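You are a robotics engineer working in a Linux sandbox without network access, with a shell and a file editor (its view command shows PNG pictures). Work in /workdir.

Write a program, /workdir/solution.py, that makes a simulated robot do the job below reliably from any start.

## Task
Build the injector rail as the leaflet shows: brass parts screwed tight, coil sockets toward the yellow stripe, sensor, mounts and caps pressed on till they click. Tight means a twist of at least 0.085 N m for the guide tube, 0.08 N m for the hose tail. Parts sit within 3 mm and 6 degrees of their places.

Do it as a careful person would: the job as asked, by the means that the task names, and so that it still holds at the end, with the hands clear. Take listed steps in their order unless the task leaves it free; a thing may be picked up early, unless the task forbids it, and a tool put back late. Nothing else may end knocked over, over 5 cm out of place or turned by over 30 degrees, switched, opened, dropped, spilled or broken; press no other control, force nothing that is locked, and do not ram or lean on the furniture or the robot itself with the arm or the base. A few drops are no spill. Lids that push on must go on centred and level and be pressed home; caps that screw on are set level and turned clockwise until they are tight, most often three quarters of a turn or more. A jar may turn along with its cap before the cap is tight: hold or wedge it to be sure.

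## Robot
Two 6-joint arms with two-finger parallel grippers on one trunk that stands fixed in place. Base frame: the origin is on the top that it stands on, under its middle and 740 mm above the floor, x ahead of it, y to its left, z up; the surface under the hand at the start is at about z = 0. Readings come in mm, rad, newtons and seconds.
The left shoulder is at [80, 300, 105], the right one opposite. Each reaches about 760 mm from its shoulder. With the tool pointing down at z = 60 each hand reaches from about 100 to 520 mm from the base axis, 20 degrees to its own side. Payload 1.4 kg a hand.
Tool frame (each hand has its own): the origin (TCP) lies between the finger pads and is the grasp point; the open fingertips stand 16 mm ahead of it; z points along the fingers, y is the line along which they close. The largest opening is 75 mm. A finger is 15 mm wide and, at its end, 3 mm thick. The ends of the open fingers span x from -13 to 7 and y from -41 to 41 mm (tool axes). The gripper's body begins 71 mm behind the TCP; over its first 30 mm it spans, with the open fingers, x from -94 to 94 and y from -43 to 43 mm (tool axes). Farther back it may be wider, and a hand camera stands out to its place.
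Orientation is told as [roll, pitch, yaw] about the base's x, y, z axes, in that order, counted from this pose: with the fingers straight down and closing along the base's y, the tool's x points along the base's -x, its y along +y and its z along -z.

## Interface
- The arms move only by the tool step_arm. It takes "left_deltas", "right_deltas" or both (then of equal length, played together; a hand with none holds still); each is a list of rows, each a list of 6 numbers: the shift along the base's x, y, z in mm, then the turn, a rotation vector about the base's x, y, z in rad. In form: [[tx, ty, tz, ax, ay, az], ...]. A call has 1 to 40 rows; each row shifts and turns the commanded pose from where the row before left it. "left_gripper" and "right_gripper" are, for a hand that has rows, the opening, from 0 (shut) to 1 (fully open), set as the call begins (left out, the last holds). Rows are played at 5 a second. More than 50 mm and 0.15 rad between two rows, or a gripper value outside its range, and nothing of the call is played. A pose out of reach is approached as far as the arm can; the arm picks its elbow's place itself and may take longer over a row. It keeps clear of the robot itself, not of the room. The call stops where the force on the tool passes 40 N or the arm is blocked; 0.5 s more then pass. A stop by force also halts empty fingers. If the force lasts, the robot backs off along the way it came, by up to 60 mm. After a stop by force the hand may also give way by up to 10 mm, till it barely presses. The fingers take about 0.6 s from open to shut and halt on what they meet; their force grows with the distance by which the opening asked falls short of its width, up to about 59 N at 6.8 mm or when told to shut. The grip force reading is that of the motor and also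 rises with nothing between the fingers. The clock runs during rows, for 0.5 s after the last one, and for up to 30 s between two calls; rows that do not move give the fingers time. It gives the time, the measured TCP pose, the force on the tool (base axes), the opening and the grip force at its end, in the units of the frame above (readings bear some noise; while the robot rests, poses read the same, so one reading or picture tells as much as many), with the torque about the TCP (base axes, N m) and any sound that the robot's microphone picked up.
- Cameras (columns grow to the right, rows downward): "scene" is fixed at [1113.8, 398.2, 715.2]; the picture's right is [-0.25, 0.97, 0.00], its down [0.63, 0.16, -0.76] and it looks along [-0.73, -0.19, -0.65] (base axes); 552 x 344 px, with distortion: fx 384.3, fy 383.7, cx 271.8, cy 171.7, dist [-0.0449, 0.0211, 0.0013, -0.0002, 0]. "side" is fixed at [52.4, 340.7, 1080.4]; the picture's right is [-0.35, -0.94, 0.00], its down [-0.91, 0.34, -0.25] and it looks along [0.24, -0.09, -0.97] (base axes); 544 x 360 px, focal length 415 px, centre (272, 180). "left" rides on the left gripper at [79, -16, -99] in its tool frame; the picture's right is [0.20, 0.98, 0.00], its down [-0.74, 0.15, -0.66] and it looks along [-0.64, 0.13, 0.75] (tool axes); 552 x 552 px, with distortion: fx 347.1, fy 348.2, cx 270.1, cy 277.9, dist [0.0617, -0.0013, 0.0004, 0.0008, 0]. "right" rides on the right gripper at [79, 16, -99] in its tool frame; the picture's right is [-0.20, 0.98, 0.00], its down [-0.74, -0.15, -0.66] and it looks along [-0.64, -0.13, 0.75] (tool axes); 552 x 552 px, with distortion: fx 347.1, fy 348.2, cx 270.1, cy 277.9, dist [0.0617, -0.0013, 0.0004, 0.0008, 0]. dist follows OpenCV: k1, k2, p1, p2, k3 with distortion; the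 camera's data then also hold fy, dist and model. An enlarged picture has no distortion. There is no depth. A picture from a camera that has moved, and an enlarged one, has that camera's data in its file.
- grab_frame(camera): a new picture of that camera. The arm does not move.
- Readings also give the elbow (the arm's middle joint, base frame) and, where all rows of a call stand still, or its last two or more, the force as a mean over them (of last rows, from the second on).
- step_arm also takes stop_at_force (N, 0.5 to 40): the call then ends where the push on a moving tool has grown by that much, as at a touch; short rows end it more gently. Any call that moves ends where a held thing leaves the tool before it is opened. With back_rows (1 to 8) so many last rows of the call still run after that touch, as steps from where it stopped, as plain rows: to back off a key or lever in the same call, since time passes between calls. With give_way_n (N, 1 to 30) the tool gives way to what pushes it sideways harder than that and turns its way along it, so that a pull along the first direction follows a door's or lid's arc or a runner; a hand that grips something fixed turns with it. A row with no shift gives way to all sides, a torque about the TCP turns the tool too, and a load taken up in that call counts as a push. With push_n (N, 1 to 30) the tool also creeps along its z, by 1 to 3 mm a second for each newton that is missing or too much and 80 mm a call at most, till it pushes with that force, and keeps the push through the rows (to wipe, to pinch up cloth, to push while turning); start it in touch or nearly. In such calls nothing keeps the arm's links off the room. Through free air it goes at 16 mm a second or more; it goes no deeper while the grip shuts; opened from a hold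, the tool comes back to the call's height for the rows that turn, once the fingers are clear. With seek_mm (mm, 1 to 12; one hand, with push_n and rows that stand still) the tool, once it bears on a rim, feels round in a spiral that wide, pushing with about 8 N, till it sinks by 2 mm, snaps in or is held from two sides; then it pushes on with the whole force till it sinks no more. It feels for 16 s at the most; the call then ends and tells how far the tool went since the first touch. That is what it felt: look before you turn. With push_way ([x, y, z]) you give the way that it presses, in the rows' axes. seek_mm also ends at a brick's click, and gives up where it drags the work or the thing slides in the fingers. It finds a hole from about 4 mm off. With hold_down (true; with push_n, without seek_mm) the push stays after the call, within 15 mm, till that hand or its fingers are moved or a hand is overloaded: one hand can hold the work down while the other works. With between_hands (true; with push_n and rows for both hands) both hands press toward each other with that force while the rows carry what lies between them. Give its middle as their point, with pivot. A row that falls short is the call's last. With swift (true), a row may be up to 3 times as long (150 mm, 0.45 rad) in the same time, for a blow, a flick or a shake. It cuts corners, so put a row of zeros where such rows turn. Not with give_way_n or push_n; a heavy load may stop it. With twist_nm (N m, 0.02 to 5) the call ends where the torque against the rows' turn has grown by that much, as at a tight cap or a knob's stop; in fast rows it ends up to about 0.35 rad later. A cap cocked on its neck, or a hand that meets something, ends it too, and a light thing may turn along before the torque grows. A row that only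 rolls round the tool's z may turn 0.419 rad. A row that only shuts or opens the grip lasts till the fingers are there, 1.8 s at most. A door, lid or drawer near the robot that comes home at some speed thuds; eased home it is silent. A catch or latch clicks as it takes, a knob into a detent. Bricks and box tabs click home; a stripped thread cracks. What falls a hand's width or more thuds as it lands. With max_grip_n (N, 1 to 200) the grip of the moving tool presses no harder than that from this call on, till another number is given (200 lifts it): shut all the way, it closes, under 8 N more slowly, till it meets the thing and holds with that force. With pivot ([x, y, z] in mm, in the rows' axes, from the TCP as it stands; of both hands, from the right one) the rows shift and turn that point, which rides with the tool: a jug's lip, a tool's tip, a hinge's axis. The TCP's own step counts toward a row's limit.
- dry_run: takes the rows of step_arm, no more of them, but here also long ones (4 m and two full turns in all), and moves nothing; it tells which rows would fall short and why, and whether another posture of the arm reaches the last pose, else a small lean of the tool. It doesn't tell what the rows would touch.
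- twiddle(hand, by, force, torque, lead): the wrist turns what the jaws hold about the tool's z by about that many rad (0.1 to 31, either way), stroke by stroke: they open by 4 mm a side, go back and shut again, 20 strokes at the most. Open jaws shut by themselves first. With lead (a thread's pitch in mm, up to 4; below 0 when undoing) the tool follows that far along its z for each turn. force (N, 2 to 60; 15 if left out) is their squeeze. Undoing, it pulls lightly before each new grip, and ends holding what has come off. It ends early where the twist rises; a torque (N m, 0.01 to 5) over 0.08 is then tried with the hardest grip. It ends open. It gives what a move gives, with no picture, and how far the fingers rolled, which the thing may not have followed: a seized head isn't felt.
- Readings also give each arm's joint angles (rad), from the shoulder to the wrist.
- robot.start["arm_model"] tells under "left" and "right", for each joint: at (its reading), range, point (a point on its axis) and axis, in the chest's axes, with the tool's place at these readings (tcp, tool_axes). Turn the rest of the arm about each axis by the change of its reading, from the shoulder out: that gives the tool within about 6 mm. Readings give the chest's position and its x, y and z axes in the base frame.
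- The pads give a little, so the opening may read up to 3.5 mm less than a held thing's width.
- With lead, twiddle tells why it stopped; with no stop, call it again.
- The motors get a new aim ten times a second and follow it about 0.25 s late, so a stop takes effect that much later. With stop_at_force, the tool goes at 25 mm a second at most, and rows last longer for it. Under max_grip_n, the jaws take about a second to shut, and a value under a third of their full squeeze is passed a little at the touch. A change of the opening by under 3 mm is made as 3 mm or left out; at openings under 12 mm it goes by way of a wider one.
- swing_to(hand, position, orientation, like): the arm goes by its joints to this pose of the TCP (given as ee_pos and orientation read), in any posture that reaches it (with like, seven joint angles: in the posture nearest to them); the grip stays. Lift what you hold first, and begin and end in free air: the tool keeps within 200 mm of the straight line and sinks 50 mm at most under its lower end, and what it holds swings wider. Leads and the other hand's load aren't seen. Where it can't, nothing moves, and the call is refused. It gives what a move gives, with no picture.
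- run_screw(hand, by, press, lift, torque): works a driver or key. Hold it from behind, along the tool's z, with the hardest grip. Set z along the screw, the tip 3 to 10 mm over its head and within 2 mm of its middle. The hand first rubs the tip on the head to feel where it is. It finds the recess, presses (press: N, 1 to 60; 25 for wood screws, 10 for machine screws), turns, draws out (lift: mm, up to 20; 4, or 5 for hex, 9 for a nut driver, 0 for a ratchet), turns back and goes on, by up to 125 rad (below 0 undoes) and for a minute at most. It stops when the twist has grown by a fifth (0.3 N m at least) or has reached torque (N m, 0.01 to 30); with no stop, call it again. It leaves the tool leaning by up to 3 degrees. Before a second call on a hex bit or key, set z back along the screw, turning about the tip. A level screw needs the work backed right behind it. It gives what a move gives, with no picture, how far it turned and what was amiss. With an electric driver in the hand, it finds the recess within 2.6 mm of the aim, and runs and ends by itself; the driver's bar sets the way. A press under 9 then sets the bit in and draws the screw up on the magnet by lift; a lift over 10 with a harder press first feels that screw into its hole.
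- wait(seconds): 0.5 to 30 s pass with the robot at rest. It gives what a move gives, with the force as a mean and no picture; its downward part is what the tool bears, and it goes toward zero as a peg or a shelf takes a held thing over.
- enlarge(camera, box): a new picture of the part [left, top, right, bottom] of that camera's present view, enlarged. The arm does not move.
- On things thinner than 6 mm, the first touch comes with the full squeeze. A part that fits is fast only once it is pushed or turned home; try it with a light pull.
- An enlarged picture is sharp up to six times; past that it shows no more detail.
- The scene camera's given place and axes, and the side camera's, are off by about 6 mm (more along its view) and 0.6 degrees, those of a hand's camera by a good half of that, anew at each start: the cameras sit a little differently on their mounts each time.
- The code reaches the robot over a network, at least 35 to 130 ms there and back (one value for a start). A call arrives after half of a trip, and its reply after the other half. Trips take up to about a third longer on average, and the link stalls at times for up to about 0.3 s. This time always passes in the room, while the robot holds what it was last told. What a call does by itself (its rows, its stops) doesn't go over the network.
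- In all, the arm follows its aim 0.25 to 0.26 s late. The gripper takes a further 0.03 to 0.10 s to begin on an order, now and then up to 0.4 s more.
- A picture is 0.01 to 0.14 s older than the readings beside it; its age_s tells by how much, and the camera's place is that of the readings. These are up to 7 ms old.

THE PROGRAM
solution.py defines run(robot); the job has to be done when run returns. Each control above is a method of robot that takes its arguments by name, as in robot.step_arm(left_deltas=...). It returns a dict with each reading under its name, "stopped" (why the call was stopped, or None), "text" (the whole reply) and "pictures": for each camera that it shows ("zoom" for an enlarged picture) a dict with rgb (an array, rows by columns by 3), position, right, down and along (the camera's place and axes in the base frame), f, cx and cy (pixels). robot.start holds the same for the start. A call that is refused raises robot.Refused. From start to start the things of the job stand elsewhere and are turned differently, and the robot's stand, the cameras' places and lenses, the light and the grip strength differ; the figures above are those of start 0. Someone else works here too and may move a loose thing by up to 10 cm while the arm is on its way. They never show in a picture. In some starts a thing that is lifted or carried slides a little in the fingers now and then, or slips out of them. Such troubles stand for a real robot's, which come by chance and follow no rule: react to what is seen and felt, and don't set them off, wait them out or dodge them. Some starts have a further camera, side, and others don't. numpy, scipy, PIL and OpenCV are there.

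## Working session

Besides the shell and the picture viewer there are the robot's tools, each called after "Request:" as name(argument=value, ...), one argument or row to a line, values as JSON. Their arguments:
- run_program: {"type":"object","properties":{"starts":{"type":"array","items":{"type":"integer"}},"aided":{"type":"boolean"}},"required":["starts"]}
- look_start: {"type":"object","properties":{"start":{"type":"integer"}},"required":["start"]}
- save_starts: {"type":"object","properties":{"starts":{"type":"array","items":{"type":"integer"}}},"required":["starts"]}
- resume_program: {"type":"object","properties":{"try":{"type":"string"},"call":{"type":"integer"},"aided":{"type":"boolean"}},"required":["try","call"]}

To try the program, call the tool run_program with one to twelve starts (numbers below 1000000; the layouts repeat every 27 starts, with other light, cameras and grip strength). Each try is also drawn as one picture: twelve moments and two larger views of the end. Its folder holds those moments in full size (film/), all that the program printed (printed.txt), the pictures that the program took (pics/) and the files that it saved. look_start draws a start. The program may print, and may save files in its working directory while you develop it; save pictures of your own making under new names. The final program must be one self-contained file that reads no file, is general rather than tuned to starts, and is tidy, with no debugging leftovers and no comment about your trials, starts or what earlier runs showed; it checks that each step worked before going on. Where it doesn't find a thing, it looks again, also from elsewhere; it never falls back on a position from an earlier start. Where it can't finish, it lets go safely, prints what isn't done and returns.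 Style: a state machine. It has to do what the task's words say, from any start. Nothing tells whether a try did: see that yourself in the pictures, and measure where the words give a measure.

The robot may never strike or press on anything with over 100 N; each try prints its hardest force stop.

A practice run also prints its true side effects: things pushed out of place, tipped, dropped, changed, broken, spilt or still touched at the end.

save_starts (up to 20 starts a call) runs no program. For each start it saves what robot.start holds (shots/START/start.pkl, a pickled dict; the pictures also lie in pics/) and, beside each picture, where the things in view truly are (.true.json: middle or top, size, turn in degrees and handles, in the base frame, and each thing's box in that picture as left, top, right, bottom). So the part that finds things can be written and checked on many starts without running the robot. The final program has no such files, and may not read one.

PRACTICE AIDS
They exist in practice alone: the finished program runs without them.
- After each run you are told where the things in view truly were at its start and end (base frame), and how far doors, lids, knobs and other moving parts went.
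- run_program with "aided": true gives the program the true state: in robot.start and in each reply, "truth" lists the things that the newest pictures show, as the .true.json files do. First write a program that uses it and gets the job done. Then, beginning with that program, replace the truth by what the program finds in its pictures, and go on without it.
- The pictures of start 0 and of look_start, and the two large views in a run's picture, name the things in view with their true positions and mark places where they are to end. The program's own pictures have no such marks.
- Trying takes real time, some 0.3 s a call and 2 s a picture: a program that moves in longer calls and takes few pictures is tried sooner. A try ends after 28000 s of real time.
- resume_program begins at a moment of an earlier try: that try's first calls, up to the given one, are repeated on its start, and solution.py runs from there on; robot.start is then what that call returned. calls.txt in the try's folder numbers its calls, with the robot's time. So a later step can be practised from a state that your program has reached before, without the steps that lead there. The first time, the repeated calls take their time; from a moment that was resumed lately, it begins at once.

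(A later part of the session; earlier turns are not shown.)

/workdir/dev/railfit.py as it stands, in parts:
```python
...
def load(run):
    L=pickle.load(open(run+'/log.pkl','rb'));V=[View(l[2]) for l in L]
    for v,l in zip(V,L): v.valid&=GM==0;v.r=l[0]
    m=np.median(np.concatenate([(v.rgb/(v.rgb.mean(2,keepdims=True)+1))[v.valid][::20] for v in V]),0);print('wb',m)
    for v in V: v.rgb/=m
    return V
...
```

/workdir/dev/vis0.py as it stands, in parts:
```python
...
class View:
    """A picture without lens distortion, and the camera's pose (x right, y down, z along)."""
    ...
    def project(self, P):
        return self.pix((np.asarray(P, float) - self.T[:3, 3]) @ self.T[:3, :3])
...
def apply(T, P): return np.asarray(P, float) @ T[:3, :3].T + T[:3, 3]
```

Request:
run_program(
  starts=[6],
)

```text
start 6: the program ran to its end; ended at 145 s after 91 calls; force stops 0; side effects: none; picture: runs/008_start6/film.png
truly, at the start (base frame, mm): plunger middle [515.0, -82.0, 13.0], turned -106.0 degrees; injector coil middle [229.0, 228.0, 14.0], turned -175.0 degrees; plunger middle [541.0, 148.0, 13.0], turned 31.0 degrees; injector coil middle [510.0, 334.0, 14.0], turned 72.0 degrees; plunger middle [389.0, 29.0, 13.0], turned -19.0 degrees; injector coil middle [452.0, 203.0, 14.0], turned -30.0 degrees; plunger middle [533.0, 68.0, 13.0], turned -161.0 degrees; injector coil middle [427.0, 546.0, 14.0], turned -113.0 degrees; guide tube middle [394.0, 619.0, 10.0], turned 64.0 degrees; coil cap middle [177.0, 97.0, 8.0], turned 177.0 degrees; guide tube middle [635.0, 578.0, 10.0], turned -89.0 degrees; coil cap middle [390.0, -35.0, 8.0], turned -37.0 degrees; guide tube middle [236.0, 343.0, 10.0], turned -139.0 degrees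; coil cap middle [254.0, 154.0, 8.0], turned -117.0 degrees; guide tube middle [414.0, 450.0, 10.0], turned 152.0 degrees; coil cap middle [457.0, -131.0, 8.0], turned 82.0 degrees
truly, at the end (base frame, mm): plunger middle [515.0, -82.0, 13.0], turned -106.0 degrees; injector coil middle [229.0, 228.0, 14.0], turned -175.0 degrees; plunger middle [541.0, 148.0, 13.0], turned 31.0 degrees; injector coil middle [510.0, 334.0, 14.0], turned 72.0 degrees; plunger middle [389.0, 29.0, 13.0], turned -19.0 degrees; injector coil middle [452.0, 203.0, 14.0], turned -30.0 degrees; plunger middle [533.0, 68.0, 13.0], turned -161.0 degrees; injector coil middle [427.0, 546.0, 14.0], turned -113.0 degrees; guide tube middle [394.0, 619.0, 10.0], turned 64.0 degrees; coil cap middle [177.0, 97.0, 8.0], turned 177.0 degrees; guide tube middle [635.0, 578.0, 10.0], turned -89.0 degrees; coil cap middle [390.0, -35.0, 8.0], turned -37.0 degrees; guide tube middle [236.0, 343.0, 10.0], turned -139.0 degrees; coil cap middle [254.0, 154.0, 8.0], turned -117.0 degrees; guide tube middle [414.0, 450.0, 10.0], turned 152.0 degrees; coil cap middle [457.0, -131.0, 8.0], turned 82.0 degrees
hand): the force on the tool changed
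cam80 [1.4 0.5 0.4] [0.5 0.5 1.2] [-1.1  0.1  0.9] z 89.4 [-2. -2.  1.] [-0.64, 0.24, -0.07] 2.6 stopped in row 10 (left hand): the force on the tool changed
down [-2.2  0.4  4.6] [0.  0.6 1.2] [0.  0.8 0. ] z 52.8 [-0. -1. -1.] [0.0, 0.0, -0.01] 1.3 stopped in row 4 (left hand): the force on the tool changed 
closing40 [ 2.5 -1.8  2.9] [-1.4  1.8  2. ] [-1.2  0.9  0.1] z 30.9 [ 1.  1. -1.] [-0.05, 0.03, 0.0] 3.8 stopped in row 16 (left hand): the force on the tool changed
closing55 [-0.3 -0.1  2.8] [-0.1 -0.4  1.9] [-0.3  1.   0.3] z 32.0 [-1. -0. -2.] [-0.08, 0.06, -0.02] 4.3 stopped in row 19 (left hand): the force on the tool changed
closing70 [-0.2  0.7  2. ] [ 0.  -0.1  0.4] [-0.1 -1.  -2. ] z 51.7 [-1.  1. -0.] [0.05, -0.02, 0.0] 4.0 stopped in row 17 (left hand): the force on the tool changed
down [-1.   0.9  4.3] [1.5 0.3 0.2] [-0.8 -1.6 -1.9] z 19.8 [-3. -2.  0.] [-0.02, 0.05, 0.0] 3.2 stopped in row 13 (left hand): the force on the tool changed
back30 [-1.3 -0.7  0.8] [-1.3  0.   0.9] [-0.6 -0.2 -1.1] z 20.9 [ 1. -0. -0.] [-0.02, 0.08, -0.02] 3.9 stopped in row 17 (left hand): the force on the tool changed
back40 [-0.6  0.8  2.7] [ 0.2 -0.1  1.2] [ 0.  -0.7 -0.6] z 24.0 [-0. -1.  0.] [-0.05, 0.01, -0.02] 4.3 stopped in row 19 (left hand): the force on the tool changed
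back50 [-0.7  1.4  2.2] [0.  0.6 1.9] [0.5 0.1 1.6] z 71.2 [-0. -1. -1.] [-0.01, -0.04, 0.03] 2.1 stopped in row 8 (left hand): the force on the tool changed 
back65 no [ 0.72611455  0.72915805  1.53363124  1.65418171  0.93754    -0.68826466]
t: 144.5
left_ee_pos: [180.0, 606.2, 121.6]
left_orientation: [-0.014, 0.878, -0.38]
left_contact_force: [-0.1, 0.6, -1.0]
left_torque: [0.04, 0.01, 0.02]
left_gripper_width: 22.1
left_gripper_force: 0.0
left_joint angles: [-0.756, 0.548, 0.0, 1.548, 1.531, 2.335, -0.932]
left_elbow: [175.0, 408.0, 330.0]
left hand out of reach, approached as far as the arm can: row 3 (row 3: joint 4 at its end (1 is at the shoulder); short by 22.0 mm and 0.0 rad)
right_ee_pos: [395.7, -297.0, 119.3]
right_orientation: [0.002, 0.044, -0.003]
right_contact_force: [0.4, 0.0, -0.3]
right_torque: [0.0, -0.01, -0.06]
right_gripper_width: 74.9
right_gripper_force: 0.0
right_joint angles: [0.007, 0.466, 0.0, 1.281, 1.44, 1.567, 0.009]
right_elbow: [198.0, -299.0, 341.0]
left joints allow a turn about the tool's z of: [1.047, -0.175]
chest position: [-0.0, 0.1, 105.0]
chest axes: [[1.0, 0.0, 0.0], [0.0, 1.0, 0.0], [0.0, 0.0, 1.0]]
```

```bash
cd /workdir && head -12 runs/008_start6/printed.txt | cut -c1-150; python3 - <<'E'
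exec(open('/workdir/dev/kin0.py').read()); exec(open('/workdir/dev/vis0.py').read())
L=pickle.load(open('runs/008_start6/log.pkl','rb'))
print([(l[0],l[1]) for l in L])
ims=[]
for name,g,T,p in L:
    v=View(p);im=np.clip((v.rgb/255)**.6*255,0,255).astype('u1').copy()
    a=0 if name[0]=='s' else 1
    for z in range(-120,21,10):
        for x in range(-100,101,10):
            P=np.zeros(3);P[a]=x;P[2]=z
            cv2.circle(im,tuple(np.int32(v.project(apply(T,P)))),1 if x or z else 3,(255,0,0) if x%50 and z%50 else (255,255,0),-1)
    ims.append(im)
while len(ims)%3: ims.append(ims[0]*0)
cv2.imwrite('/tmp/a.png',np.vstack([np.hstack(ims[i*3:i*3+3]) for i in range(len(ims)//3)])[...,::-1])
E
```

```text
side2 no [ 0.95697516 -0.04777109  1.76577629  1.42297915 -0.78088688 -3.14072848]
down [ 1.8 -0.5  2.3] [0.7 2.2 0.2] [-0.8  0.8 -1.2] z 19.9 [ 0. -1. -0.] [-0.06, 0.03, 0.02] 3.4 stopped in row 13 (left hand): the force on the tool
cam35 [-0.6  0.1  1. ] [ 0.2 -0.1  0.9] [-0.1 -0.3 -0.1] z 24.4 [ 0. -2.  0.] [-0.11, 0.06, -0.01] 4.0 stopped in row 17 (left hand): the force on the
cam45 [ 0.4 -0.4  1.4] [-0.5 -0.3  0.1] [-0.4 -0.4  0.2] z 24.9 [0. 2. 1.] [-0.12, 0.04, -0.03] 4.4 stopped in row 19 (left hand): the force on the to
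cam55 [-0.1  0.9  2. ] [ 0.  -0.2 -0.3] [-1.2 -0.3 -0.7] z 25.2 [-0.  0.  1.] [-0.12, 0.1, -0.03] 4.7 stopped in row 21 (left hand): the force on the 
cam65 [-0.1 -0.7  1.9] [0.6 0.2 1.4] [ 0.3 -0.3 -0.3] z 51.1 [1. 1. 1.] [-0.37, 0.18, 0.13] 3.9 stopped in row 17 (left hand): the force on the tool c
cam80 [1.4 0.5 0.4] [0.5 0.5 1.2] [-1.1  0.1  0.9] z 89.4 [-2. -2.  1.] [-0.64, 0.24, -0.07] 2.6 stopped in row 10 (left hand): the force on the tool 
down [-2.2  0.4  4.6] [0.  0.6 1.2] [0.  0.8 0. ] z 52.8 [-0. -1. -1.] [0.0, 0.0, -0.01] 1.3 stopped in row 4 (left hand): the force on the tool chang
closing40 [ 2.5 -1.8  2.9] [-1.4  1.8  2. ] [-1.2  0.9  0.1] z 30.9 [ 1.  1. -1.] [-0.05, 0.03, 0.0] 3.8 stopped in row 16 (left hand): the force on t
closing55 [-0.3 -0.1  2.8] [-0.1 -0.4  1.9] [-0.3  1.   0.3] z 32.0 [-1. -0. -2.] [-0.08, 0.06, -0.02] 4.3 stopped in row 19 (left hand): the force on
closing70 [-0.2  0.7  2. ] [ 0.  -0.1  0.4] [-0.1 -1.  -2. ] z 51.7 [-1.  1. -0.] [0.05, -0.02, 0.0] 4.0 stopped in row 17 (left hand): the force on t
down [-1.   0.9  4.3] [1.5 0.3 0.2] [-0.8 -1.6 -1.9] z 19.8 [-3. -2.  0.] [-0.02, 0.05, 0.0] 3.2 stopped in row 13 (left hand): the force on the tool 
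[('side', 0.0), ('side', 0.0), ('back', 1.0), ('back', 1.0), ('back', 0.0), ('back', 0.0), ('back2', 1.0), ('back2', 1.0), ('back2', 0.0), ('back2', 0.0)]
```

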